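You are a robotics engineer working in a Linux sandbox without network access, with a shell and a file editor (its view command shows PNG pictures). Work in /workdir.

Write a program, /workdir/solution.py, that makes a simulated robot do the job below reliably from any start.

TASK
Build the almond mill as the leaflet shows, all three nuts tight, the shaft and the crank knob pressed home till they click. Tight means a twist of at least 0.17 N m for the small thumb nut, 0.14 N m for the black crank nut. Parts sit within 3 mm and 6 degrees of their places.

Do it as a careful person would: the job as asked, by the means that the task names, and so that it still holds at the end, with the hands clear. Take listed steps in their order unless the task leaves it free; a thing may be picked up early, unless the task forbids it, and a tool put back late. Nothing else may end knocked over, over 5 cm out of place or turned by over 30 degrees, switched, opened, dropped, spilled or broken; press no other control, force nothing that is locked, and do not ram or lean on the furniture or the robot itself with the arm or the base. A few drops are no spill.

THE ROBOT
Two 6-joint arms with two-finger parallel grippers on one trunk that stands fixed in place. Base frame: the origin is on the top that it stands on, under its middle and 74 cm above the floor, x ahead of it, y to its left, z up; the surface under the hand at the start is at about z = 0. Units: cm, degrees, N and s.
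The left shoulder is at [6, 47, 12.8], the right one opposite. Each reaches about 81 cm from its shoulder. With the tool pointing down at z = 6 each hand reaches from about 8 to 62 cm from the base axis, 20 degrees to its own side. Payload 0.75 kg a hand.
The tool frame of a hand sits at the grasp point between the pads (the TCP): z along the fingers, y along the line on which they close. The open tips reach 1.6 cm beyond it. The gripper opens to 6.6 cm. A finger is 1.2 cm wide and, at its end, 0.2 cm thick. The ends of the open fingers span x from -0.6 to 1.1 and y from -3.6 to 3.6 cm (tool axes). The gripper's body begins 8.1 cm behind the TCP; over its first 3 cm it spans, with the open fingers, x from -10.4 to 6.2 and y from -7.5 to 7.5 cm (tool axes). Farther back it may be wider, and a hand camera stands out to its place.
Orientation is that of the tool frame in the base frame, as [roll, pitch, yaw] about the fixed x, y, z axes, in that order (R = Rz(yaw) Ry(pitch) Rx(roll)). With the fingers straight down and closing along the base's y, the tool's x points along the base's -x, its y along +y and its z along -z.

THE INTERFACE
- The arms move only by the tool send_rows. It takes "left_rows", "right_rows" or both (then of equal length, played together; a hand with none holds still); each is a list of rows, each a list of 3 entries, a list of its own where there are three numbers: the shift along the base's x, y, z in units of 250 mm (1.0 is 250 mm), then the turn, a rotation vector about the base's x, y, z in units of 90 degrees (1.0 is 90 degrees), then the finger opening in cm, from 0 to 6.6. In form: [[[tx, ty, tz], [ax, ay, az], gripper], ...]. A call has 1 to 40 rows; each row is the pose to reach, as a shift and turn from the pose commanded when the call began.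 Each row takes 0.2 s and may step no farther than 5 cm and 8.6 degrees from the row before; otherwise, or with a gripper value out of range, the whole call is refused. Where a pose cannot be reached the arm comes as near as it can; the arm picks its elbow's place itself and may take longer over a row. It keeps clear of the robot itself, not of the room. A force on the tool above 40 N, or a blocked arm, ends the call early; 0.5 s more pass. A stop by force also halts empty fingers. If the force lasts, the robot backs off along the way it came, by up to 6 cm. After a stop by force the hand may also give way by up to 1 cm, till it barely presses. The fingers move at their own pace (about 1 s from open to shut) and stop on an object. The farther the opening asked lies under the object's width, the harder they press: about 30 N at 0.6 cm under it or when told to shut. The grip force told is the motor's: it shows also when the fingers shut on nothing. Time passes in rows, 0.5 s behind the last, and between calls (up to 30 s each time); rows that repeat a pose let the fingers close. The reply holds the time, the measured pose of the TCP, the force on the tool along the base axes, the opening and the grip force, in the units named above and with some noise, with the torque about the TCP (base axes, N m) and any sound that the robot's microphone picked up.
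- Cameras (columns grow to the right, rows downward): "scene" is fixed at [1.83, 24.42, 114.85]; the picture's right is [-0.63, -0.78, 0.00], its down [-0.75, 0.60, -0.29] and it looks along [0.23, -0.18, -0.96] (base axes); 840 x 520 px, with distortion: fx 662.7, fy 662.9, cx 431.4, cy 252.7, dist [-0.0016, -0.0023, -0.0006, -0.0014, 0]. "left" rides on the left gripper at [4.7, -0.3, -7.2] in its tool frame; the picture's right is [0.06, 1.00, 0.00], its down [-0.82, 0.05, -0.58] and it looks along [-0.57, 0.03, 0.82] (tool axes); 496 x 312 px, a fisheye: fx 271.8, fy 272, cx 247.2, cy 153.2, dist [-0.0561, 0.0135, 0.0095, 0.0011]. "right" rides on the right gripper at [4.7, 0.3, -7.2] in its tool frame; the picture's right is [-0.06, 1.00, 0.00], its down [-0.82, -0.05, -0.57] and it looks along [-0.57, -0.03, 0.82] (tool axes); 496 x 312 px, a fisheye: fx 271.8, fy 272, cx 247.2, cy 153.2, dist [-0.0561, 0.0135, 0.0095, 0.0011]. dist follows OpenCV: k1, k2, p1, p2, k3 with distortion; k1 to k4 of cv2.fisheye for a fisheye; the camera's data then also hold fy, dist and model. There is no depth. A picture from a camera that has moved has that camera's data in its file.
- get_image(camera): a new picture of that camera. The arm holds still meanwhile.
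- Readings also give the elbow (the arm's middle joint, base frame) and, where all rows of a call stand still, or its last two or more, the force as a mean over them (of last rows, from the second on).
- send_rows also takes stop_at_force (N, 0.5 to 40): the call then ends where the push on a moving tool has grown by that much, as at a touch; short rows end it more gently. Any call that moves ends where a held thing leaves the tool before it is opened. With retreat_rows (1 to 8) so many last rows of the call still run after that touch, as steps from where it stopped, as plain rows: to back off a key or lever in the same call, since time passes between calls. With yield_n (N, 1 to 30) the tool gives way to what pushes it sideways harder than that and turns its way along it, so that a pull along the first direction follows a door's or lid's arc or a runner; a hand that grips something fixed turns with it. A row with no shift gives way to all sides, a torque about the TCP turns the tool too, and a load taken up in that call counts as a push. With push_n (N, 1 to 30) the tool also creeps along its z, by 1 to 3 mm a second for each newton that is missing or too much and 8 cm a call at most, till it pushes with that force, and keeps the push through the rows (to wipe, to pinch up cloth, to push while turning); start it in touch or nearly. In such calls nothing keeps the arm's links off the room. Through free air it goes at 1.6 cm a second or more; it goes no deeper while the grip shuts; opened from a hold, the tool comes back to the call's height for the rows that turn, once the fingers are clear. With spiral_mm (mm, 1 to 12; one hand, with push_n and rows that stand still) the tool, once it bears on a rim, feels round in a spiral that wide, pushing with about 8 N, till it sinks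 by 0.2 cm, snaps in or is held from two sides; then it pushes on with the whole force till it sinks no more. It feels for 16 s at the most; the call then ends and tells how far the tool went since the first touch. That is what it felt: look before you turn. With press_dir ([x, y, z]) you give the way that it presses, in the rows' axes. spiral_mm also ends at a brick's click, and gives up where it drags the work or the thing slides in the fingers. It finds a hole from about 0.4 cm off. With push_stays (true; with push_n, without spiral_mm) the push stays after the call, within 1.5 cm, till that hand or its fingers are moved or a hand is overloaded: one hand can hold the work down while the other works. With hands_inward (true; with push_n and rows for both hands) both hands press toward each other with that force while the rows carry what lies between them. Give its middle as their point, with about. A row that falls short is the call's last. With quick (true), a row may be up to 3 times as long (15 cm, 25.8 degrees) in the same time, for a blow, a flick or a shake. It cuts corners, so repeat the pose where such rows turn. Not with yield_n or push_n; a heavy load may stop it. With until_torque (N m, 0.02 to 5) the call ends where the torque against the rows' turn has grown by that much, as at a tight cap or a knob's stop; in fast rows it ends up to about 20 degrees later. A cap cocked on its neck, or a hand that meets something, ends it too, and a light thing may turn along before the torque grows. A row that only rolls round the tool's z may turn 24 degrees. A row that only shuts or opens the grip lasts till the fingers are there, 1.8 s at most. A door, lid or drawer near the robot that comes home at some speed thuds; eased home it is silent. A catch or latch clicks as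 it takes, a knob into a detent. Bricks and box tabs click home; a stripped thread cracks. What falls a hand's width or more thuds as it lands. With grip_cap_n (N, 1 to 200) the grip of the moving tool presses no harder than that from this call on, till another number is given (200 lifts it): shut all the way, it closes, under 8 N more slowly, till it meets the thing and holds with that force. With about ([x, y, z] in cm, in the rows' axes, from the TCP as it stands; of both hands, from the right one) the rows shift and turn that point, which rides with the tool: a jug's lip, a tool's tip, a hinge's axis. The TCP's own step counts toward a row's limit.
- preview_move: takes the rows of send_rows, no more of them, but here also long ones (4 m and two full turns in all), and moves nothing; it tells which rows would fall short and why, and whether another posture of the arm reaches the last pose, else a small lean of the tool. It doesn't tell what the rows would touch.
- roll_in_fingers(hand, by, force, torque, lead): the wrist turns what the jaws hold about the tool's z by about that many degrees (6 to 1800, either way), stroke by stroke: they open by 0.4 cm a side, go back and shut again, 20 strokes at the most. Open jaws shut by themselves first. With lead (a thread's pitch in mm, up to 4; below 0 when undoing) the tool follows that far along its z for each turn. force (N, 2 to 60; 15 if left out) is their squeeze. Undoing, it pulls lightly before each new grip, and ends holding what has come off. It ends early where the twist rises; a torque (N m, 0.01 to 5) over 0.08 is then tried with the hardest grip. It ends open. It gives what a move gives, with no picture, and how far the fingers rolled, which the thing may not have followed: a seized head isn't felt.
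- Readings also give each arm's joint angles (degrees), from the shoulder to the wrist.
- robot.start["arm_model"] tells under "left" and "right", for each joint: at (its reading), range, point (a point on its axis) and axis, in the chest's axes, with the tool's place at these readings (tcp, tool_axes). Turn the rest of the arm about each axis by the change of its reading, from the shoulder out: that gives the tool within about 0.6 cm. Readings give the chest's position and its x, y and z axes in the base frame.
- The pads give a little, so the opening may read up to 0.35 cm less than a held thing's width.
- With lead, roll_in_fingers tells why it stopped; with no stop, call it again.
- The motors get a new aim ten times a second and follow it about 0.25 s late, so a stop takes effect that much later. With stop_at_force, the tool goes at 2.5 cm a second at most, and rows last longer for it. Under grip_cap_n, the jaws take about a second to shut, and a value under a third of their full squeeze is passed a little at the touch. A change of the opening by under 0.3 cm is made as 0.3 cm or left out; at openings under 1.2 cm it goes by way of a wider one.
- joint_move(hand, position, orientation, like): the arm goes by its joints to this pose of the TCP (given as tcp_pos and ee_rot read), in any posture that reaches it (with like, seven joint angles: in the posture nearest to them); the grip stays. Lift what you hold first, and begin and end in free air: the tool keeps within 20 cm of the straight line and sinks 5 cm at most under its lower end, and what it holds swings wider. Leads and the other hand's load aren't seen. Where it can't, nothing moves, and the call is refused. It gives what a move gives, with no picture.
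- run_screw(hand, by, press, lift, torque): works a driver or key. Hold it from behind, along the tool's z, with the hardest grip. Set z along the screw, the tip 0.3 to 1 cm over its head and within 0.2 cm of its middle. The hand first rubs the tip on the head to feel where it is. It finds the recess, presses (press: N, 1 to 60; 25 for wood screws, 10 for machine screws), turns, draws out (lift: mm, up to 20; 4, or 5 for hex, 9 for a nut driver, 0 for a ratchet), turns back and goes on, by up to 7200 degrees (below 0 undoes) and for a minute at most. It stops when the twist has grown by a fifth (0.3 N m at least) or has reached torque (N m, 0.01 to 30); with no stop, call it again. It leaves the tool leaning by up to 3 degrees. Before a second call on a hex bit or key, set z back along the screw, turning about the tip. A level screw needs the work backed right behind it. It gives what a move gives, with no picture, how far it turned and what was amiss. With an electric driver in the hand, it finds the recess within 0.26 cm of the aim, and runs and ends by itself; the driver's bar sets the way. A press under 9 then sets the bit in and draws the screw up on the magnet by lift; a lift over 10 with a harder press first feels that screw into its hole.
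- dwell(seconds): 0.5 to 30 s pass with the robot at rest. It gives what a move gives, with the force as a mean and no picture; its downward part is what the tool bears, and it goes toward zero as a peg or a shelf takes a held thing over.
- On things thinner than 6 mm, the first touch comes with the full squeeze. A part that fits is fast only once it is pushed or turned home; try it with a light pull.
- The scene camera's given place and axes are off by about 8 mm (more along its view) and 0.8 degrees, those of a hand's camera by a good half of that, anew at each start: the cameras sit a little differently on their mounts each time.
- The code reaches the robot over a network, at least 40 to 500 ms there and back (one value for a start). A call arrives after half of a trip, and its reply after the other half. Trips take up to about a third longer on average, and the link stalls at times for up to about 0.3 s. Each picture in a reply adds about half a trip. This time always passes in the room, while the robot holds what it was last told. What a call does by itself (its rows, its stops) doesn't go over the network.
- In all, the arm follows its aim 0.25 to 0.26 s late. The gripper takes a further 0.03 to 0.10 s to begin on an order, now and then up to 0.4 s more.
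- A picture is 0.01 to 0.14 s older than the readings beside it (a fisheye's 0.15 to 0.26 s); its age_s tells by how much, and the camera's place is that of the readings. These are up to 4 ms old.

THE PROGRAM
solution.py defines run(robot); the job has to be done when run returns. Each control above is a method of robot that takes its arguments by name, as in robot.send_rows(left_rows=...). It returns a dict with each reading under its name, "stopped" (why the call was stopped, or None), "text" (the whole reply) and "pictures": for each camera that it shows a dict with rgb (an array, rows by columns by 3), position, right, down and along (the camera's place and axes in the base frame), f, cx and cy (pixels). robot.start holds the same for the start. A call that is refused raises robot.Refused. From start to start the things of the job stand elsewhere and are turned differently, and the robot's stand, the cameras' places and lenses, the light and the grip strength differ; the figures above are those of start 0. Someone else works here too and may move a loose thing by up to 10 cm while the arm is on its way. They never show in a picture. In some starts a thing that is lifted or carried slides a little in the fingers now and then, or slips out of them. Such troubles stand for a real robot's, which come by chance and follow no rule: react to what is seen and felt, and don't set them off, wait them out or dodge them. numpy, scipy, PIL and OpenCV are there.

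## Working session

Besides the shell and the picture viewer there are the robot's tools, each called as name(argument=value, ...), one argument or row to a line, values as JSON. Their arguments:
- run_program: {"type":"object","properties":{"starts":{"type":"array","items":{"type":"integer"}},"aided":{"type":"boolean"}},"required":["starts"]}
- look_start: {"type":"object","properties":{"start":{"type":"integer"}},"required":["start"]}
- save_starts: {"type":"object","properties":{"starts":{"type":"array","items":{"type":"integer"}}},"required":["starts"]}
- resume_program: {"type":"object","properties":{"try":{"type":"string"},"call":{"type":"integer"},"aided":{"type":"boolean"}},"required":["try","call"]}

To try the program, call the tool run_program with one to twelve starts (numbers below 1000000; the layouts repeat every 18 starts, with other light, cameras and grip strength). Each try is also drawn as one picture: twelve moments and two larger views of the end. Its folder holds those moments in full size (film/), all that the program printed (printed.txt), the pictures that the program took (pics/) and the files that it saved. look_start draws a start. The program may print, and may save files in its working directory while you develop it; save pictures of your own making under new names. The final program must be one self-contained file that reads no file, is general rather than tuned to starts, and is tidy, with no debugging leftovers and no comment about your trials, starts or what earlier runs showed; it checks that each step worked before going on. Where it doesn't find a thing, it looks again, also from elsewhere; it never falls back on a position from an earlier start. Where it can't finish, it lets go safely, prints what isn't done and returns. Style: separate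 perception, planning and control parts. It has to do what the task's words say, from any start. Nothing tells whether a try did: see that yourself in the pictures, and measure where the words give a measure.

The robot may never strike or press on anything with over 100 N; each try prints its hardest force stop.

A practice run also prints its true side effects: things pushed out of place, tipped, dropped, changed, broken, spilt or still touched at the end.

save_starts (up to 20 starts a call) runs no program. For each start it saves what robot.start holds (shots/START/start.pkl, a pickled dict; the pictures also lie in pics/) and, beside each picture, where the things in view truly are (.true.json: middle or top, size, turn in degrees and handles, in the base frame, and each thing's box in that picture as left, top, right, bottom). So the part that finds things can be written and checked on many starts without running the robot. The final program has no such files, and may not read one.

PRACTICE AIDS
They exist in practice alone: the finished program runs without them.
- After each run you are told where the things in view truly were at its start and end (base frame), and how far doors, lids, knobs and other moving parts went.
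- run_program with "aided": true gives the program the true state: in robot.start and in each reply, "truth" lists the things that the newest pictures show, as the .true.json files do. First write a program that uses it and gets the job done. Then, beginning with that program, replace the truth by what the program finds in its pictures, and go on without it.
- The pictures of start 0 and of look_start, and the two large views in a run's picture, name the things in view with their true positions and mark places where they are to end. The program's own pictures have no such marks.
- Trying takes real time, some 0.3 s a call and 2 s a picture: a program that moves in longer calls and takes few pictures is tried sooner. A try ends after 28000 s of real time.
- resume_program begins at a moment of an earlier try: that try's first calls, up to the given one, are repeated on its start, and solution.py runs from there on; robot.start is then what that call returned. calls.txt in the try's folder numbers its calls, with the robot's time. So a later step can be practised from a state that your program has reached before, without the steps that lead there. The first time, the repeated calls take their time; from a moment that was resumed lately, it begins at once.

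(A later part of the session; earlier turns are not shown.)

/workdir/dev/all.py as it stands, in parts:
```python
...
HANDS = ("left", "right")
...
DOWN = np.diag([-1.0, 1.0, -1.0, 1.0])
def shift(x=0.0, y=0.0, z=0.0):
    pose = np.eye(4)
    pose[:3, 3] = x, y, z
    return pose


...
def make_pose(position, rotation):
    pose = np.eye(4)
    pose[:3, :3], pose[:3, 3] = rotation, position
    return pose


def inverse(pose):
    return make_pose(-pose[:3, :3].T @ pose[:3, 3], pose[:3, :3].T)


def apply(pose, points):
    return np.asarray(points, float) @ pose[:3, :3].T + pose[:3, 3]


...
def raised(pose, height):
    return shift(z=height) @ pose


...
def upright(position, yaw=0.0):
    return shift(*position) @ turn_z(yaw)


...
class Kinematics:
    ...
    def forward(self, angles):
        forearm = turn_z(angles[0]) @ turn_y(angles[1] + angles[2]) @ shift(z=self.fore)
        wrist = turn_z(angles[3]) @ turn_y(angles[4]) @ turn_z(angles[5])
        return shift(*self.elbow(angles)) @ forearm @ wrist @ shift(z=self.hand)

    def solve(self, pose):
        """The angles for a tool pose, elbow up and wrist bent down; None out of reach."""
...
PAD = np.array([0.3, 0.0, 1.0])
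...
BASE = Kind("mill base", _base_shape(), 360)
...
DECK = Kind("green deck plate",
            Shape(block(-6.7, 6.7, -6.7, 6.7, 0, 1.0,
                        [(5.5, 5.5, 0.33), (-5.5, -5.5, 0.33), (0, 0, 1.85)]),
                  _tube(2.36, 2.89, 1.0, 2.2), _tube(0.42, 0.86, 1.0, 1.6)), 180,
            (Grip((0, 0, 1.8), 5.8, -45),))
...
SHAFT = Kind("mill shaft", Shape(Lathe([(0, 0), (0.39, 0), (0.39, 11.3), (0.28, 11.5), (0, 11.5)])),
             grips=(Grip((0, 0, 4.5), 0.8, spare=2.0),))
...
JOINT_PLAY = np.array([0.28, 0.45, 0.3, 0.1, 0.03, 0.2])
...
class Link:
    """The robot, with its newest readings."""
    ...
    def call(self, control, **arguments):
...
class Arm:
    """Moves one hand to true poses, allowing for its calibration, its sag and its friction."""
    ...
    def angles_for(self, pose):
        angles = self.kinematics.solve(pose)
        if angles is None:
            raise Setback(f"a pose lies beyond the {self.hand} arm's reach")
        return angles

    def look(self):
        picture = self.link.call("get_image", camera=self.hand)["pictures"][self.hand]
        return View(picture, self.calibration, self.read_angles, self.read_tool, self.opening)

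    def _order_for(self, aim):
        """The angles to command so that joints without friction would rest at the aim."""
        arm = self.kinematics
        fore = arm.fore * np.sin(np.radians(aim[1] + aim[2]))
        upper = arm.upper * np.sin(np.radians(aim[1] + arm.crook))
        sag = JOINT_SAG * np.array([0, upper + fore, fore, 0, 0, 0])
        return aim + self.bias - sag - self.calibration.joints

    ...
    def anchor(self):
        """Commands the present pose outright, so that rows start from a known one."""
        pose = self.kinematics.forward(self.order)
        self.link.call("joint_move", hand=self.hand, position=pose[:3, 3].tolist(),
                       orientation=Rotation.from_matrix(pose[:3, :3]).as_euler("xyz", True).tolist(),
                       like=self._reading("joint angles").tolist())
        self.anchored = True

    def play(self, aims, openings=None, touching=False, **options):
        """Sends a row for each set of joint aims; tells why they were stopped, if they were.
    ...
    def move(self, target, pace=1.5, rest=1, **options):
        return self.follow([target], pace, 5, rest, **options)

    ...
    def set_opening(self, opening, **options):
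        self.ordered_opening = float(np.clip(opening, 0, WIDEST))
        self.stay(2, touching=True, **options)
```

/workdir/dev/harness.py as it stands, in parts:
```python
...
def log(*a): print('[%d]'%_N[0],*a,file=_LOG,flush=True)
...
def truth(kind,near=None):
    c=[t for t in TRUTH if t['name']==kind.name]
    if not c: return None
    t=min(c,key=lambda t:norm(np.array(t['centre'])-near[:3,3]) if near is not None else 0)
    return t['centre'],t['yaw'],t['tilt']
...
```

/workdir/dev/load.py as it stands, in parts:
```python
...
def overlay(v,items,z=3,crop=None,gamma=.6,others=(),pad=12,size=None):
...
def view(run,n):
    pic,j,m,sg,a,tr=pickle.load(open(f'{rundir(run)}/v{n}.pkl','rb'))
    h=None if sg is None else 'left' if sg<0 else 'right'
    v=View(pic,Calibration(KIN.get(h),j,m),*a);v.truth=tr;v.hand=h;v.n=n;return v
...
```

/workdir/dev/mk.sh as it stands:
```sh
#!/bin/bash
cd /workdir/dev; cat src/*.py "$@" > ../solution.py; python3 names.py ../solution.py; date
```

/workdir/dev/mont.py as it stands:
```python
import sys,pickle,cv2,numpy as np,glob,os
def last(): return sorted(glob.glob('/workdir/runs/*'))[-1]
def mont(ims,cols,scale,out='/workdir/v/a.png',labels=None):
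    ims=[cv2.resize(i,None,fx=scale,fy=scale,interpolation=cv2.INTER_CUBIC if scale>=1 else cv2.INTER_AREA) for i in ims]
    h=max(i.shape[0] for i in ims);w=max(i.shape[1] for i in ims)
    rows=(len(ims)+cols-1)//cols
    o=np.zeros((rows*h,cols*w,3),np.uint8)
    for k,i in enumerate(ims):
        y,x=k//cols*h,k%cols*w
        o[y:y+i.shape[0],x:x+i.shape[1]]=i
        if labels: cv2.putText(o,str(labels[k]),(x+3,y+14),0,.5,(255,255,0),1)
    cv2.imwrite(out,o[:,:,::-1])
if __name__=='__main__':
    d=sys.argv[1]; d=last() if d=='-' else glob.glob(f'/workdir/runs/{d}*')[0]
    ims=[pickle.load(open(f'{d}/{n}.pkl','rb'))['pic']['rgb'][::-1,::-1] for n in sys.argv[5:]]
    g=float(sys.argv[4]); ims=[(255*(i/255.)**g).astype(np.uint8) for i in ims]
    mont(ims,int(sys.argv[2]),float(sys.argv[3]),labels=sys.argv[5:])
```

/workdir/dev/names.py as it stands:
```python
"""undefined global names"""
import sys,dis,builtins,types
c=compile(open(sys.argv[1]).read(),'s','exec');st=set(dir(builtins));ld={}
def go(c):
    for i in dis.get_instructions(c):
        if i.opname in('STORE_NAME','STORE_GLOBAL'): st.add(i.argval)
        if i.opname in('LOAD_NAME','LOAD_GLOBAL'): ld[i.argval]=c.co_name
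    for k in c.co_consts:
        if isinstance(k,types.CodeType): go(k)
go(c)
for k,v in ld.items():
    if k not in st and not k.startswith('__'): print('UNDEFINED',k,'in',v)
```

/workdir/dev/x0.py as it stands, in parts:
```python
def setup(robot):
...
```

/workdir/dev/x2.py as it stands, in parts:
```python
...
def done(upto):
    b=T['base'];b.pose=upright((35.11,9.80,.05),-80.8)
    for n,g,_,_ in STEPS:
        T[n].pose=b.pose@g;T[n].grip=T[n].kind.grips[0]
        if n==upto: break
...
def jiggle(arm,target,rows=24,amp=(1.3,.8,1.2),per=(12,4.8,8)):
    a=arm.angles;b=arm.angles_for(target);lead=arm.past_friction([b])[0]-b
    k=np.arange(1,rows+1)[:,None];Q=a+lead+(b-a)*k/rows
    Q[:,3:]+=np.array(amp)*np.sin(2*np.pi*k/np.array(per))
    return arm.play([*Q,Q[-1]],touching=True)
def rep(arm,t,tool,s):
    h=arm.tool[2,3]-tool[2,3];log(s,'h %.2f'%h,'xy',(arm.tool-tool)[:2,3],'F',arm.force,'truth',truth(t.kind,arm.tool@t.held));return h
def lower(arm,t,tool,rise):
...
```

View /workdir/runs/019_start0/film.png

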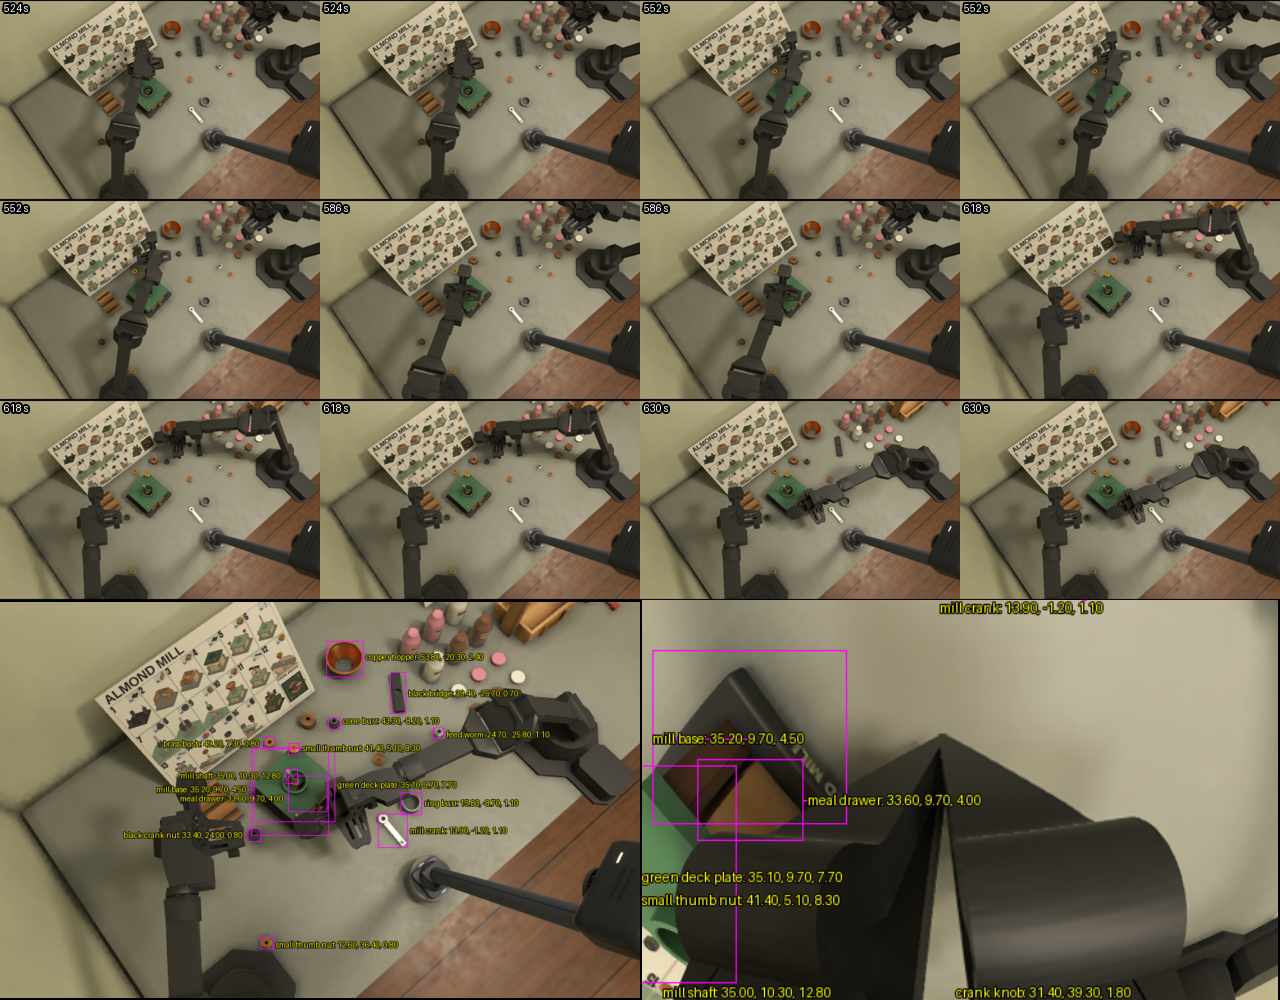

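```bash
cd /workdir; grep -v 'join \|arm_model' runs/019_start0/log.txt | grep '^\[\(38\|39\|40\|41\|42\)\]' | cut -c1-220; cd dev; cat > t.py <<'EOF'
from load import *
ims=[overlay(view('019',n),[],z=1.5) for n in (6,9,12,29,43,48)]
mont(ims,2,1)
EOF
python3 t.py
```

```text
[38]    . send l 6 {'push_n': 28, 'press_dir': [0, 0, -1]} t 594.8 [35.43, 8.79, 9.9] F [1.9, -1.3, 17.1] Tz -0.03 w 0.4 30.0
[38] press 28 h -2.40 xy [ 0.71 -0.81] F [ 1.9 -1.3 17.1] truth ([34.9, 10.1, 12.8], -120.0, 5)
[39]    . send l 2  t 597.0 [35.46, 8.77, 10.1] F [-2.4, 2.2, 4.7] Tz 0.01 w 2.82 0.1 left hand out of reach, approached as far as the arm can: row 1 (row 1: the arm can't take that pose from this posture; short by 0.0 c
[40]    . send l 11  t 599.9 [34.66, 9.86, 16.97] F [0.8, -0.4, -5.3] Tz -0.03 w 3.01 0.2
[42]    . send l 2  t 603.0 [35.42, 8.88, 20.7] F [-4.5, 6.7, -2.8] Tz 0.06 w 6.59 0.0
```

View /workdir/v/a.png

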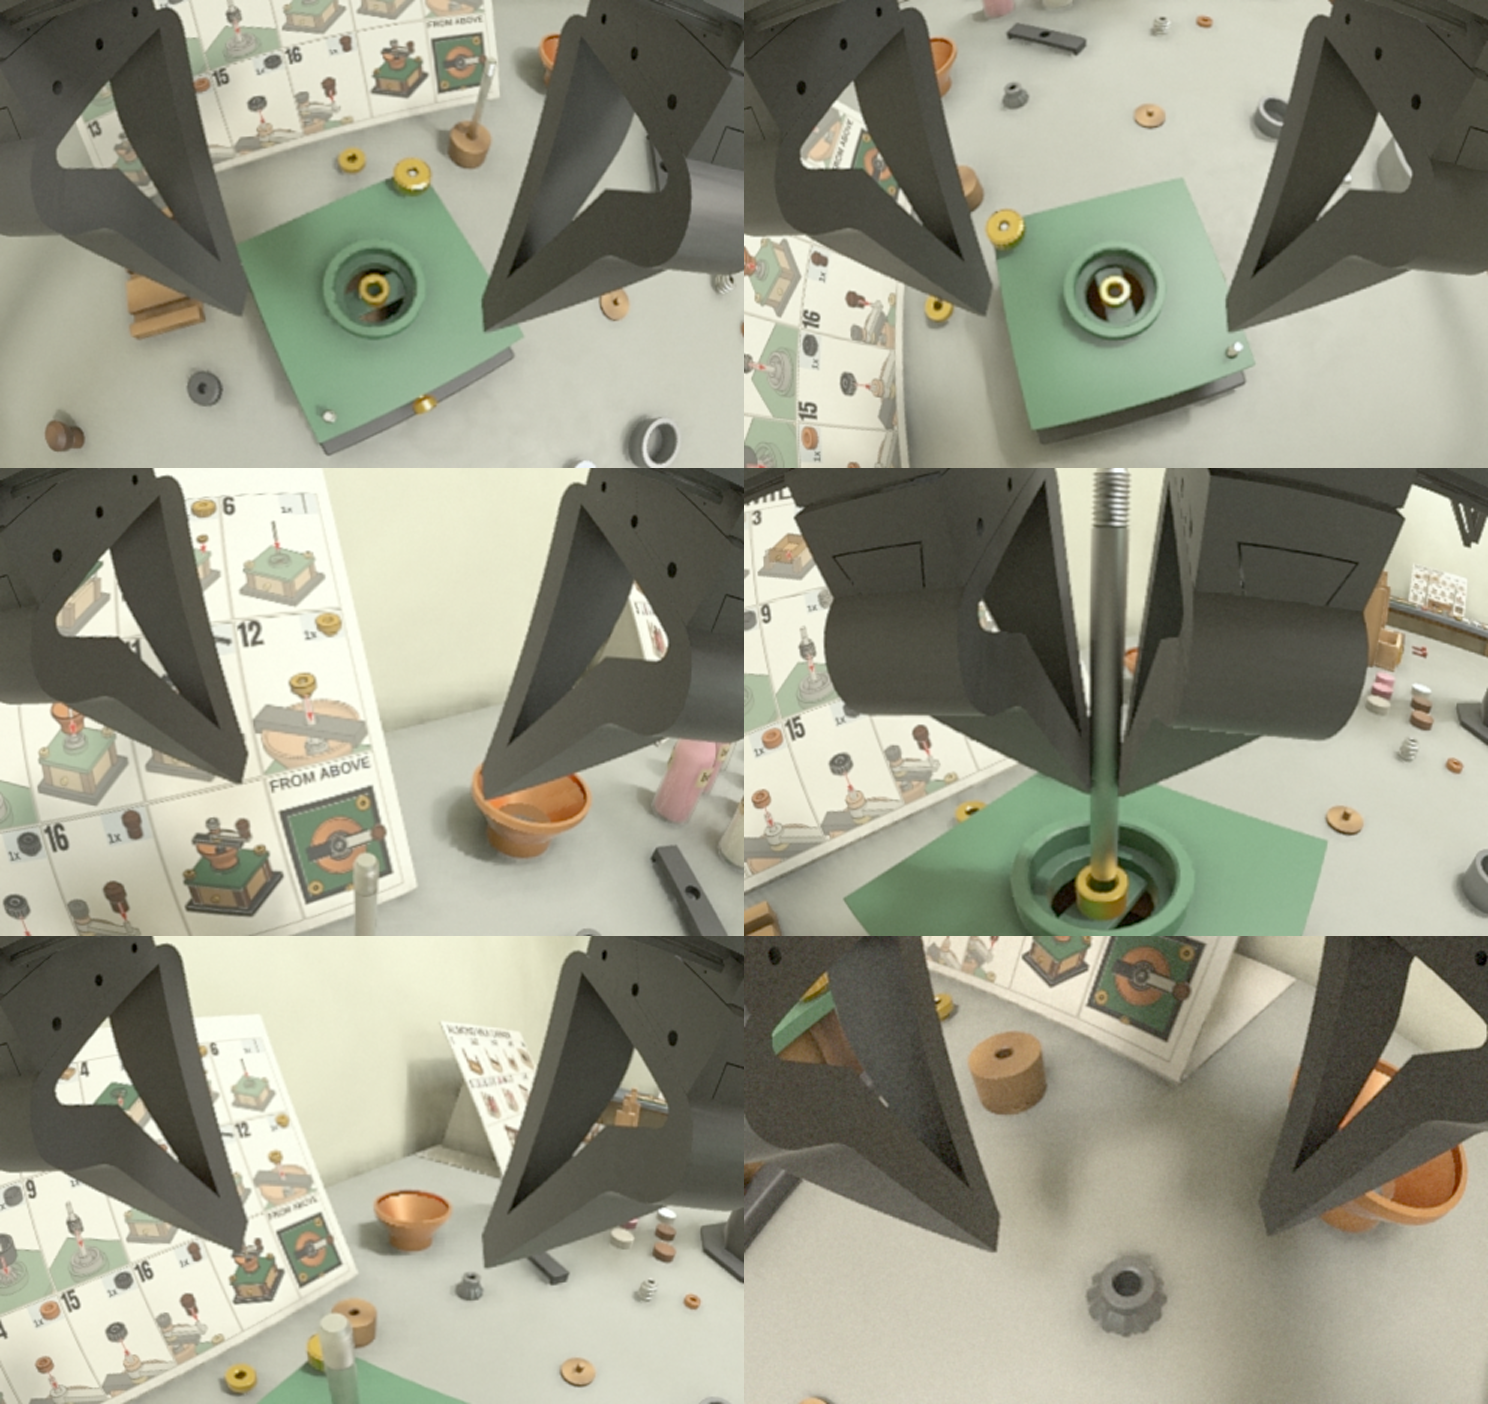

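```bash
cd /workdir/dev && cat >> x2.py <<'EOF'
KP=np.array([43,265,227,78,37,10.4])
def strain(arm,q,F,point=PAD):
    K=arm.kinematics;J=np.array([(apply(K.forward(q+e*.01),point)-apply(K.forward(q),point))/np.radians(.01)/100 for e in np.eye(6)])
    tq=J@np.array(F,float);return np.degrees(tq/KP)+np.clip(tq/.3,-1,1)*JOINT_PLAY
def press(arm,t,forces=range(3,31,3)):
    tool=make_pose((*t.tool[:2,3],arm.tool[2,3]),t.tool[:3,:3]);q=arm.angles_for(tool)
    for n in forces:
        arm.play([q+strain(arm,q,(0,0,-n))]*3,touching=True);h=rep(arm,t,t.tool,'press %d'%n)
        if 'click' in link.replies[-1]: log(sorted(link.readings));return True
        if arm.tool[2,3]<tool[2,3]-1: break
EOF
cat > x3.py <<'EOF'
def run(robot):
    setup(robot);arm=arms['left'];done('nut');arm.ordered_opening=0
    t=T['shaft'];t.pose=upright((35.1,9.7,7.05));t.held=inverse(arm.tool)@t.pose;t.tool=shift(.03,.09,0)@arm.tool
    arm.move(raised(arm.tool,2.5),touching=True);arm.anchor();arm.look();arm.move(raised(t.tool,2.5));lower(arm,t,t.tool,1.2)
    press(arm,t)
    arm.set_opening(3);arm.move(raised(arm.tool,10),touching=True);arm.anchor();arm.set_opening(6.6);arm.look();log(truth(SHAFT),truth(BASE),truth(DECK))
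EOF
./mk.sh harness.py x0.py x2.py x3.py
```

```text
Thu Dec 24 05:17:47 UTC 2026
```

resume_program(
  try="019_start0",
  call=339,
  aided=true,
)

```text
start 0: the program ran to its end; ended at 638 s after 30 calls; force stops 0; side effects: none; picture: runs/020_start0/film.png
truly, at the start (base frame, cm): mill base middle [35.1, 9.7, 4.5], turned -81.0 degrees; side panel middle [40.6, 26.5, 2.9], turned -90.0 degrees; side panel middle [44.6, 26.5, 2.9], turned -90.0 degrees; side panel middle [48.6, 26.5, 2.9], turned -90.0 degrees; meal drawer middle [14.6, 11.1, 2.4], turned -176.0 degrees; green deck plate middle [44.7, 48.4, 1.1], turned -112.0 degrees; cone burr middle [42.8, -15.3, 1.1], turned -162.0 degrees; ring burr middle [15.8, -8.7, 1.1], turned -176.0 degrees; feed worm middle [24.7, -25.8, 1.1], turned -54.0 degrees; copper hopper middle [53.8, -20.3, 2.4], turned 97.0 degrees; black bridge middle [39.4, -25.7, 0.7], turned 146.0 degrees; brass bush middle [49.2, 7.3, 0.8], turned 128.0 degrees; mill crank middle [13.9, -1.2, 1.1], turned 178.0 degrees; copper spacer middle [18.5, -27.5, 0.4], turned 46.0 degrees; small thumb nut middle [12.6, 36.4, 0.8], turned -168.0 degrees; small thumb nut middle [22.8, 31.7, 0.8], turned -32.0 degrees
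truly, at the end (base frame, cm): mill base middle [35.1, 9.7, 4.5], turned -81.0 degrees; side panel middle [36.0, 4.5, 4.1], turned 9.0 degrees; meal drawer middle [33.6, 9.7, 4.0], turned -81.0 degrees; green deck plate middle [35.1, 9.7, 7.7], turned 98.0 degrees; cone burr middle [42.8, -15.3, 1.1], turned -162.0 degrees; ring burr middle [15.8, -8.7, 1.1], turned -176.0 degrees; feed worm middle [24.7, -25.8, 1.1], turned -54.0 degrees; copper hopper middle [53.8, -20.3, 2.4], turned 97.0 degrees; black bridge middle [39.4, -25.7, 0.7], turned 146.0 degrees; brass bush middle [49.2, 7.3, 0.8], turned 128.0 degrees; mill crank middle [13.9, -1.2, 1.1], turned 178.0 degrees; copper spacer middle [18.5, -27.5, 0.4], turned 46.0 degrees; small thumb nut middle [12.6, 36.4, 0.8], turned -168.0 degrees; small thumb nut middle [41.4, 5.1, 8.3], turned -73.0 degrees; mill shaft middle [47.8, 7.9, 0.4], turned -24.0 degrees; crank knob middle [31.4, 39.3, 1.8], turned 166.0 degrees
```

```bash
cd /workdir; grep -v 'join ' $(ls -d runs/* | tail -1)/log.txt | cut -c1-260 | head -70
```

```text
[1]    . send l 3  t 581.5 [34.57, 9.9, 13.8] F [-0.9, -0.7, -5.7] Tz 0.03 w 0.67 29.8
[4]    . send l 2  t 583.9 [34.82, 9.68, 14.66] F [4.4, -6.5, -1.3] Tz -0.01 w 0.67 30.2
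[6]    . send l 2  t 585.3 [34.86, 9.7, 14.37] F [1.3, -3.3, 2.2] Tz 0.06 w 0.67 29.8
[7]    . send l 2  t 586.4 [34.92, 9.91, 13.95] F [-0.4, 2.0, 0.1] Tz 0.0 w 0.67 30.1
[8]    . send l 2  t 587.6 [34.81, 9.76, 13.97] F [-0.6, 1.2, 1.9] Tz 0.05 w 0.67 30.0
[8] hover mill shaft believed [35.1   9.82 14.43] yaw -0.0 tilt 0.2 truth ([35.0, 9.9, 14.3], -115.0, 3) base ([35.1, 9.7, 4.5], -81.0, 0)
[9] at h 1.63 xy [-0.03  0.03] F [-0.6  1.2  1.9] truth ([35.0, 9.9, 14.3], -115.0, 3)
[10]    . send l 25  t 593.6 [34.97, 9.58, 13.6] F [0.9, 0.0, 1.5] Tz 0.1 w 0.67 29.6
[10] jig h 1.26 xy [ 0.14 -0.14] F [0.9 0.  1.5] truth ([35.2, 9.7, 14.0], -115.0, 4)
[11]    . send l 25  t 599.4 [34.87, 9.4, 13.5] F [0.1, -0.7, 3.8] Tz 0.07 w 0.67 29.8
[11] jig h 1.16 xy [ 0.05 -0.32] F [ 0.1 -0.7  3.8] truth ([35.1, 9.6, 13.9], -115.0, 8)
[12]    . send l 25  t 605.1 [34.87, 9.68, 13.1] F [0.4, -0.2, 1.6] Tz 0.08 w 0.67 30.3
[12] jig h 0.76 xy [ 0.04 -0.04] F [ 0.4 -0.2  1.6] truth ([34.9, 10.1, 13.4], -117.0, 17)
[13]    . send l 2  t 606.2 [34.93, 9.64, 12.81] F [0.0, -0.9, 3.4] Tz 0.09 w 0.67 29.9
[13] down h 0.47 xy [ 0.11 -0.08] F [ 0.  -0.9  3.4] truth ([35.0, 10.0, 13.2], -117.0, 18)
[14]    . send l 2  t 607.4 [34.96, 9.57, 12.56] F [0.0, -1.2, 3.1] Tz 0.08 w 0.67 29.9
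[14] down h 0.22 xy [ 0.14 -0.15] F [ 0.  -1.2  3.1] truth ([35.0, 10.0, 12.9], -117.0, 18)
[15]    . send l 2  t 608.5 [34.98, 9.54, 12.38] F [-0.1, -1.8, 3.6] Tz 0.1 w 0.67 30.3
[15] down h 0.04 xy [ 0.17 -0.17] F [-0.1 -1.8  3.6] truth ([35.1, 10.0, 12.7], -117.0, 18)
[16]    . send l 2  t 609.6 [34.98, 9.54, 12.29] F [0.0, -1.6, 6.6] Tz 0.03 w 0.67 30.4
[16] down h -0.05 xy [ 0.17 -0.17] F [ 0.  -1.6  6.6] truth ([35.1, 9.9, 12.6], -117.0, 18)
[17]    . send l 25  t 615.4 [34.98, 9.5, 12.14] F [-1.3, 0.2, 3.4] Tz 0.09 w 0.67 29.7
[17] jig h -0.20 xy [ 0.17 -0.22] F [-1.3  0.2  3.4] truth ([35.0, 9.9, 12.5], -117.0, 18)
[18]    . send l 2  t 616.5 [34.97, 9.49, 12.14] F [0.6, -0.2, 7.7] Tz -0.05 w 0.67 30.2
[18] down h -0.20 xy [ 0.16 -0.23] F [ 0.6 -0.2  7.7] truth ([35.0, 9.9, 12.5], -117.0, 18)
[19]    . send l 25  t 622.2 [34.76, 9.4, 12.05] F [-2.3, 2.2, 4.9] Tz 0.0 w 0.67 29.6
[19] jig h -0.29 xy [-0.05 -0.32] F [-2.3  2.2  4.9] truth ([34.8, 9.9, 12.4], -118.0, 20)
[20]    . send l 3  t 623.6 [34.7, 9.54, 11.98] F [-0.8, -0.4, 2.0] Tz -0.03 w 0.67 30.4
[20] press 3 h -0.36 xy [-0.11 -0.18] F [-0.8 -0.4  2. ] truth ([34.7, 10.1, 12.4], -118.0, 23)
[21]    . send l 3  t 624.9 [34.69, 9.54, 11.98] F [0.4, -2.4, 7.1] Tz 0.03 w 0.67 29.8
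[21] press 6 h -0.36 xy [-0.12 -0.18] F [ 0.4 -2.4  7.1] truth ([34.6, 10.1, 12.4], -119.0, 23)
[22]    . send l 3  t 626.2 [34.68, 9.54, 11.97] F [1.5, -2.1, 10.0] Tz -0.1 w 0.67 30.2
[22] press 9 h -0.37 xy [-0.13 -0.18] F [ 1.5 -2.1 10. ] truth ([34.6, 10.1, 12.3], -119.0, 23)
[23]    . send l 3  t 627.5 [34.67, 9.56, 11.96] F [4.2, -4.1, 12.4] Tz -0.08 w 0.67 30.2
[23] press 12 h -0.38 xy [-0.14 -0.16] F [ 4.2 -4.1 12.4] truth ([34.6, 10.1, 12.3], -119.0, 24)
[24]    . send l 3  t 628.9 [34.62, 9.6, 11.85] F [2.5, -5.6, 14.0] Tz -0.07 w 0.67 29.9
[24] press 15 h -0.49 xy [-0.19 -0.12] F [ 2.5 -5.6 14. ] truth ([34.6, 10.1, 12.3], -119.0, 24)
[25]    . send l 3  t 630.7 [33.93, 10.59, 9.72] F [0.6, -1.4, 0.6] Tz 0.01 w 0.0 23.6 stopped in row 3 (left hand): the held thing left the tool; the commanded pose is now the measured one
[25] press 18 h -2.61 xy [-0.91  0.85] F [ 0.6 -1.4  0.6] truth ([45.8, 9.1, 1.9], 175.0, 94)
[26]    . send l 2  t 632.6 [34.29, 10.43, 10.08] F [1.9, -1.7, 1.5] Tz 0.0 w 2.67 0.0
[27]    . send l 11  t 635.6 [34.33, 10.41, 19.67] F [0.5, 0.3, -4.1] Tz 0.02 w 3.01 0.1
[29]    . send l 2  t 638.0 [34.42, 10.28, 20.01] F [1.2, -3.4, -1.2] Tz 0.06 w 6.59 0.1
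[30] ([47.8, 7.9, 0.4], -24.0, 90) ([35.1, 9.7, 4.5], -81.0, 0) ([35.1, 9.7, 7.7], 98.0, 0)
```

```bash
cd /workdir/dev && cat > x3.py <<'EOF'
def run(robot):
    setup(robot);arm=arms['left'];done('nut');arm.ordered_opening=0
    t=T['shaft'];t.pose=upright((35.1,9.7,7.05));t.held=inverse(arm.tool)@t.pose;t.tool=arm.tool
    q=arm.angles;arm.order=arm._order_for(q+strain(arm,q,(0,0,-3)))
    press(arm,t,range(4,25,2))
    arm.set_opening(3);arm.move(raised(arm.tool,10),touching=True);arm.anchor();arm.set_opening(6.6);arm.look();log(truth(SHAFT),truth(BASE),truth(DECK))
EOF
./mk.sh harness.py x0.py x2.py x3.py
```

```text
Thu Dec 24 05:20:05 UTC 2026
```

resume_program(
  try="019_start0",
  call=339,
  aided=true,
)

```text
start 0: the program ran to its end; ended at 607 s after 16 calls; force stops 0; side effects: none; picture: runs/021_start0/film.png
truly, at the start (base frame, cm): mill base middle [35.1, 9.7, 4.5], turned -81.0 degrees; side panel middle [40.6, 26.5, 2.9], turned -90.0 degrees; side panel middle [44.6, 26.5, 2.9], turned -90.0 degrees; side panel middle [48.6, 26.5, 2.9], turned -90.0 degrees; meal drawer middle [14.6, 11.1, 2.4], turned -176.0 degrees; green deck plate middle [44.7, 48.4, 1.1], turned -112.0 degrees; cone burr middle [42.8, -15.3, 1.1], turned -162.0 degrees; ring burr middle [15.8, -8.7, 1.1], turned -176.0 degrees; feed worm middle [24.7, -25.8, 1.1], turned -54.0 degrees; copper hopper middle [53.8, -20.3, 2.4], turned 97.0 degrees; black bridge middle [39.4, -25.7, 0.7], turned 146.0 degrees; brass bush middle [49.2, 7.3, 0.8], turned 128.0 degrees; mill crank middle [13.9, -1.2, 1.1], turned 178.0 degrees; copper spacer middle [18.5, -27.5, 0.4], turned 46.0 degrees; small thumb nut middle [12.6, 36.4, 0.8], turned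 -168.0 degrees; small thumb nut middle [22.8, 31.7, 0.8], turned -32.0 degrees
truly, at the end (base frame, cm): mill base middle [35.1, 9.7, 4.5], turned -81.0 degrees; side panel middle [36.0, 4.5, 4.1], turned 9.0 degrees; meal drawer middle [33.6, 9.7, 4.0], turned -81.0 degrees; green deck plate middle [35.1, 9.7, 7.7], turned 98.0 degrees; cone burr middle [42.8, -15.3, 1.1], turned -162.0 degrees; ring burr middle [15.8, -8.7, 1.1], turned -176.0 degrees; feed worm middle [24.7, -25.8, 1.1], turned -54.0 degrees; copper hopper middle [53.8, -20.3, 2.4], turned 97.0 degrees; black bridge middle [39.4, -25.7, 0.7], turned 146.0 degrees; brass bush middle [49.2, 7.3, 0.8], turned 128.0 degrees; mill crank middle [13.9, -1.2, 1.1], turned 178.0 degrees; copper spacer middle [18.5, -27.5, 0.4], turned 46.0 degrees; small thumb nut middle [12.6, 36.4, 0.8], turned -168.0 degrees; small thumb nut middle [41.4, 5.1, 8.3], turned -73.0 degrees; mill shaft middle [35.1, 9.7, 12.7], turned -115.0 degrees; black crank nut middle [33.4, 24.0, 0.8], turned -52.0 degrees
```

```bash
cd /workdir; grep -v 'join ' $(ls -d runs/* | tail -1)/log.txt | cut -c1-700 | head -70
```

```text
[1]    . send l 3  t 581.5 [34.79, 9.63, 12.32] F [0.4, -0.8, 5.2] Tz 0.05 w 0.67 29.8
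[1] press 4 h -0.02 xy [-0.  0.] F [ 0.4 -0.8  5.2] truth ([35.0, 9.7, 12.8], -114.0, 2)
[2]    . send l 3  t 582.8 [34.77, 9.64, 12.31] F [-2.1, 2.1, 4.5] Tz 0.07 w 0.67 29.7
[2] press 6 h -0.03 xy [-0.02  0.01] F [-2.1  2.1  4.5] truth ([35.0, 9.8, 12.8], -114.0, 1)
[3]    . send l 3  t 584.1 [34.75, 9.71, 12.33] F [0.2, 1.2, 6.9] Tz -0.06 w 0.67 30.1
[3] press 8 h -0.01 xy [-0.04  0.08] F [0.2 1.2 6.9] truth ([35.0, 9.8, 12.8], -114.0, 1)
[4]    . send l 3  t 585.5 [34.75, 9.71, 12.33] F [0.2, -1.1, 8.8] Tz 0.03 w 0.67 29.7
[4] press 10 h -0.01 xy [-0.04  0.08] F [ 0.2 -1.1  8.8] truth ([35.0, 9.8, 12.8], -114.0, 1)
[5]    . send l 3  t 586.8 [34.74, 9.72, 12.32] F [3.0, -3.2, 12.6] Tz 0.01 w 0.67 29.9
[5] press 12 h -0.02 xy [-0.05  0.09] F [ 3.  -3.2 12.6] truth ([35.0, 9.8, 12.8], -114.0, 1)
[6]    . send l 3  t 588.1 [34.6, 9.83, 12.2] F [-0.1, -0.7, 12.7] Tz 0.06 w 0.67 30.0
[6] press 14 h -0.14 xy [-0.2   0.19] F [-0.1 -0.7 12.7] truth ([34.8, 10.0, 12.8], -115.0, 5)
[7]    . send l 3  t 589.5 [34.64, 9.83, 12.11] F [2.2, -2.6, 12.0] Tz -0.06 w 0.67 29.9 heard: snap
[7] press 16 h -0.23 xy [-0.16  0.2 ] F [ 2.2 -2.6 12. ] truth ([34.9, 10.0, 12.7], -115.0, 4)
[8]    . send l 3  t 590.8 [34.64, 9.84, 12.1] F [3.8, -6.2, 14.2] Tz 0.05 w 0.67 29.8
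[8] press 18 h -0.24 xy [-0.16  0.21] F [ 3.8 -6.2 14.2] truth ([34.9, 10.0, 12.7], -115.0, 4)
[9]    . send l 3  t 592.1 [34.59, 9.87, 11.98] F [5.7, -9.0, 15.0] Tz 0.03 w 0.67 30.3
[9] press 20 h -0.36 xy [-0.21  0.23] F [ 5.7 -9.  15. ] truth ([34.9, 10.0, 12.7], -115.0, 4)
[10]    . send l 3  t 593.4 [34.45, 10.08, 11.46] F [4.9, -7.6, 14.1] Tz 0.03 w 0.67 29.6
[10] press 22 h -0.87 xy [-0.35  0.44] F [ 4.9 -7.6 14.1] truth ([34.9, 10.0, 12.7], -115.0, 4)
[11]    . send l 3  t 594.8 [34.34, 10.2, 11.16] F [5.2, -6.4, 14.4] Tz -0.01 w 0.67 30.3
[11] press 24 h -1.17 xy [-0.47  0.56] F [ 5.2 -6.4 14.4] truth ([34.9, 10.0, 12.7], -115.0, 4)
[12]    . send l 2  t 600.7 [34.06, 10.7, 10.14] F [4.7, -6.1, 10.4] Tz -0.04 w 2.11 0.2
[13]    . send l 11  t 603.6 [34.25, 10.46, 20.25] F [-1.3, -0.6, -4.4] Tz 0.06 w 2.98 0.1
[15]    . send l 2  t 606.1 [34.11, 10.55, 20.24] F [2.6, -3.1, -1.3] Tz -0.04 w 6.58 0.1
[16] ([35.1, 9.7, 12.7], -115.0, 0) ([35.1, 9.7, 4.5], -81.0, 0) ([35.1, 9.7, 7.7], 98.0, 0)
```

```bash
cd /workdir/dev; cat x4.py servo2.py; ls ../runs/012_start1
```

```text
def run(robot):
    t0=_time.time()
    link=Link(robot);arms={h:Arm(link,h) for h in HANDS};rng=np.random.default_rng(1);R=[]
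    aim={}
    for h,p in (('left',(33,14,20)),('right',(25,-22,20))):
        link.call('joint_move',hand=h,position=list(p),orientation=[180,0,180]);aim[h]=shift(*p)@DOWN
    q0={h:arms[h].kinematics.solve(aim[h]) for h in HANDS};off={h:np.zeros(6) for h in HANDS};sg={h:np.ones(6) for h in HANDS}
    for k in range(150):
        a={};n=int(rng.choice([1,2,2,4]))
        for h in HANDS:
            flip=(rng.random(6)<.2)|(off[h]*sg[h]>1.5);sg[h]=np.where(flip,-sg[h],sg[h])
            off[h]=off[h]+sg[h]*rng.random(6)*rng.choice([0,.2,.5,1.],6,p=[.15,.35,.35,.15])*(k%15!=14)
            P=arms[h].kinematics.forward(q0[h]+off[h])
            a[h+'_rows']=[[((P[:3,3]-aim[h][:3,3])/25).tolist(),(rotation_between(aim[h],P)/90).tolist(),6.6]]*n;aim[h]=P
        r=link.call('send_rows',**a)
        R.append(dict(n=n,t=r['time_s'],text=r['text'],**{h:dict(aim=q0[h]+off[h],q=arms[h].angles,p=r[h+'_tcp_pos'],F=r[h+'_wrist_force'],T=r[h+'_ft_torque'],elbow=r[h+'_elbow']) for h in HANDS}))
    _pk.dump(R,open('servo.pkl','wb'));print(_time.ctime(t0),_time.time()-t0)
from load import *
def jac(K,q):
    P=K.forward(q);return np.array([np.r_[(K.forward(q+e*.01)-P)[:3,3]/100,np.radians(rotation_between(P,K.forward(q+e*.01)))]/np.radians(.01) for e in np.eye(6)])
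def data(s,h):
    R=pickle.load(open(f'/workdir/runs/012_start{s}/servo.pkl','rb'));st=pickle.load(open(f'/workdir/shots/{s}/start.pkl','rb'))
    K=Kinematics(st['arm_model'][h],np.array([0,0,12.8]))
    a=np.array([r[h]['aim'] for r in R]);q=np.array([r[h]['q'] for r in R]);p=np.array([r[h]['p'] for r in R])
    res=p-np.array([K.forward(x)[:3,3] for x in q])
    tau=np.array([jac(K,r[h]['q'])@np.r_[r[h]['F'],r[h]['T']] for r in R])
    return a,q,tau,res,np.array([r['n'] for r in R]),np.array([r['t'] for r in R])
def scat(x,y,rx,ry,c=None):
    im=np.full((250,250,3),255,np.uint8);im[125]=200;im[:,125]=200;im[0]=0;im[:,0]=0
    for k,(u,v) in enumerate(zip(x,y)): cv2.circle(im,(int(125+u/rx*125),int(125-v/ry*125)),2,(0,0,200) if c is None or not c[k] else (220,0,0),-1)
    return im
if __name__=='__main__':
  ims=[]
  for s in range(4):
    for h in HANDS:
        a,q,tau,res,n,t=data(s,h);out=[]
        for j in range(6):
            e=a[1:,j]-q[:-1,j];dq=np.diff(q[:,j])
            f=lambda x:(e-x[0])-np.clip(e-x[0],-x[1],x[1])*(1-x[2])-dq
            r=least_squares(f,[np.median(e),.3,.05],loss='soft_l1',f_scale=.1);lag=a[:,j]-q[:,j];k=np.polyfit(lag,tau[:,j],1)
            out.append('c%5.2f p%.2f cr%.2f r%.2f k%4.0f n%.2f'%(*r.x,r.fun.std(),k[0]*57.3,(np.polyval(k,lag)-tau[:,j]).std()/abs(k[0])))
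        print(s,h[0],res.std(0),' | '.join(out))
        if h=='left' and s<2:
            ims+=[scat(a[1:,j]-q[:-1,j],np.diff(q[:,j])+np.random.uniform(-.02,.02,149),1.6,1.2,n[1:]==1) for j in range(6)]+[scat(a[:,j]-q[:,j],tau[:,j],1.6,[1.5,4,3,1,1,.3][j]) for j in range(6)]
  mont(ims,6,1)
calls.txt
film
film.png
log.txt
pics
printed.txt
servo.pkl
solution.py
```

```bash
cd /workdir/dev; cat > x5.py <<'EOF'
def run(robot):
    link=Link(robot);arms={h:Arm(link,h) for h in HANDS};rng=np.random.default_rng(1);R=[]
    aim={}
    for h,p in (('left',(35,12,20)),('right',(25,-22,20))):
        link.call('joint_move',hand=h,position=list(p),orientation=[180,0,180]);aim[h]=shift(*p)@DOWN
    def go(tag,steps):
        a={}
        for h in HANDS:
            a[h+'_rows']=[[(np.array(s)/25).tolist(),[0,0,0],6.6] for s in steps];aim[h]=shift(*steps[-1])@aim[h]
        r=link.call('send_rows',**a)
        R.append(dict(tag=tag,t=r['time_s'],**{h:dict(aim=arms[h].kinematics.solve(aim[h]),ap=aim[h][:3,3],q=arms[h].read_angles,p=r[h+'_tcp_pos'],F=r[h+'_wrist_force'],T=r[h+'_ft_torque'],elbow=r[h+'_elbow']) for h in HANDS}))
    for k in range(20): go('zero',[(0,0,0)]*2)
    for k in range(20): go('tiny',[(0,0,.003*(-1)**k)]*2)
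    for k in range(20): go('d.05',[(0,0,-.05)]*2)
    for k in range(20): go('d.15',[(0,0,-.15)]*2)
    for k in range(20): go('tap',[(0,0,z) for z in (1,2,2,1.3,.7,.3,0,0)])
    for k in range(6): go('long',[(0,0,0)]*15)
    _pk.dump(R,open('servo.pkl','wb'))
EOF
./mk.sh harness.py x5.py
```

```text
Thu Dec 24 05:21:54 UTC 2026
```

run_program(
  starts=[0,1],
  aided=true,
)

```text
start 0: the program ran to its end; ended at 162 s after 108 calls; force stops 0; side effects: none; picture: runs/022_start0/film.png
truly, at the start (base frame, cm): mill base middle [35.1, 9.7, 4.5], turned -81.0 degrees; side panel middle [40.6, 26.5, 2.9], turned -90.0 degrees; side panel middle [44.6, 26.5, 2.9], turned -90.0 degrees; side panel middle [48.6, 26.5, 2.9], turned -90.0 degrees; meal drawer middle [14.6, 11.1, 2.4], turned -176.0 degrees; green deck plate middle [44.7, 48.4, 1.1], turned -112.0 degrees; cone burr middle [42.8, -15.3, 1.1], turned -162.0 degrees; ring burr middle [15.8, -8.7, 1.1], turned -176.0 degrees; feed worm middle [24.7, -25.8, 1.1], turned -54.0 degrees; copper hopper middle [53.8, -20.3, 2.4], turned 97.0 degrees; black bridge middle [39.4, -25.7, 0.7], turned 146.0 degrees; brass bush middle [49.2, 7.3, 0.8], turned 128.0 degrees; mill crank middle [13.9, -1.2, 1.1], turned 178.0 degrees; copper spacer middle [18.5, -27.5, 0.4], turned 46.0 degrees; small thumb nut middle [12.6, 36.4, 0.8], turned -168.0 degrees; small thumb nut middle [22.8, 31.7, 0.8], turned -32.0 degrees
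truly, at the end (base frame, cm): mill base middle [35.1, 9.7, 4.5], turned -81.0 degrees; side panel middle [40.6, 26.5, 2.9], turned -90.0 degrees; side panel middle [44.6, 26.5, 2.9], turned -90.0 degrees; side panel middle [48.6, 26.5, 2.9], turned -90.0 degrees; meal drawer middle [14.6, 11.1, 2.4], turned -176.0 degrees; green deck plate middle [44.7, 48.4, 1.1], turned -112.0 degrees; cone burr middle [42.8, -15.3, 1.1], turned -162.0 degrees; ring burr middle [15.8, -8.7, 1.1], turned -176.0 degrees; feed worm middle [24.7, -25.8, 1.1], turned -54.0 degrees; copper hopper middle [53.8, -20.3, 2.4], turned 97.0 degrees; black bridge middle [39.4, -25.7, 0.7], turned 146.0 degrees; brass bush middle [49.2, 7.3, 0.8], turned 128.0 degrees; mill crank middle [13.9, -1.2, 1.1], turned 178.0 degrees; copper spacer middle [18.5, -27.5, 0.4], turned 46.0 degrees; small thumb nut middle [12.6, 36.4, 0.8], turned -168.0 degrees; small thumb nut middle [22.8, 31.7, 0.8], turned -32.0 degrees

start 1: the program ran to its end; ended at 146 s after 108 calls; force stops 0; side effects: none; picture: runs/022_start1/film.png
truly, at the start (base frame, cm): mill base middle [27.8, 12.8, 4.5], turned -75.0 degrees; side panel middle [40.6, 26.5, 2.9], turned -90.0 degrees; side panel middle [44.6, 26.5, 2.9], turned -90.0 degrees; side panel middle [48.6, 26.5, 2.9], turned -90.0 degrees; meal drawer middle [24.4, 35.3, 2.4], turned 2.0 degrees; green deck plate middle [45.1, 49.9, 1.1], turned -162.0 degrees; cone burr middle [11.3, 8.7, 1.1], turned -105.0 degrees; ring burr middle [20.5, -3.9, 1.1], turned -61.0 degrees; feed worm middle [31.2, -16.0, 1.1], turned -91.0 degrees; copper hopper middle [54.1, -21.6, 2.4], turned 99.0 degrees; black bridge middle [39.8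, -8.1, 0.7], turned 112.0 degrees; brass bush middle [47.4, 11.1, 0.8], turned 48.0 degrees; mill crank middle [24.0, -15.9, 1.1], turned -75.0 degrees; copper spacer middle [42.0, 13.3, 0.4], turned -62.0 degrees; small thumb nut middle [33.6, 27.7, 0.8], turned 126.0 degrees; small thumb nut middle [7.9, 15.0, 0.8], turned 90.0 degrees
truly, at the end (base frame, cm): mill base middle [27.8, 12.8, 4.5], turned -75.0 degrees; side panel middle [40.6, 26.5, 2.9], turned -90.0 degrees; side panel middle [44.6, 26.5, 2.9], turned -90.0 degrees; side panel middle [48.6, 26.5, 2.9], turned -90.0 degrees; meal drawer middle [24.4, 35.3, 2.4], turned 2.0 degrees; green deck plate middle [45.1, 49.9, 1.1], turned -162.0 degrees; cone burr middle [11.3, 8.7, 1.1], turned -105.0 degrees; ring burr middle [20.5, -3.9, 1.1], turned -61.0 degrees; feed worm middle [31.2, -16.0, 1.1], turned -91.0 degrees; copper hopper middle [54.1, -21.6, 2.4], turned 99.0 degrees; black bridge middle [39.8, -8.1, 0.7], turned 112.0 degrees; brass bush middle [47.4, 11.1, 0.8], turned 48.0 degrees; mill crank middle [24.0, -15.9, 1.1], turned -75.0 degrees; copper spacer middle [42.0, 13.3, 0.4], turned -62.0 degrees; small thumb nut middle [33.6, 27.7, 0.8], turned 126.0 degrees; small thumb nut middle [7.9, 15.0, 0.8], turned 90.0 degrees
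```

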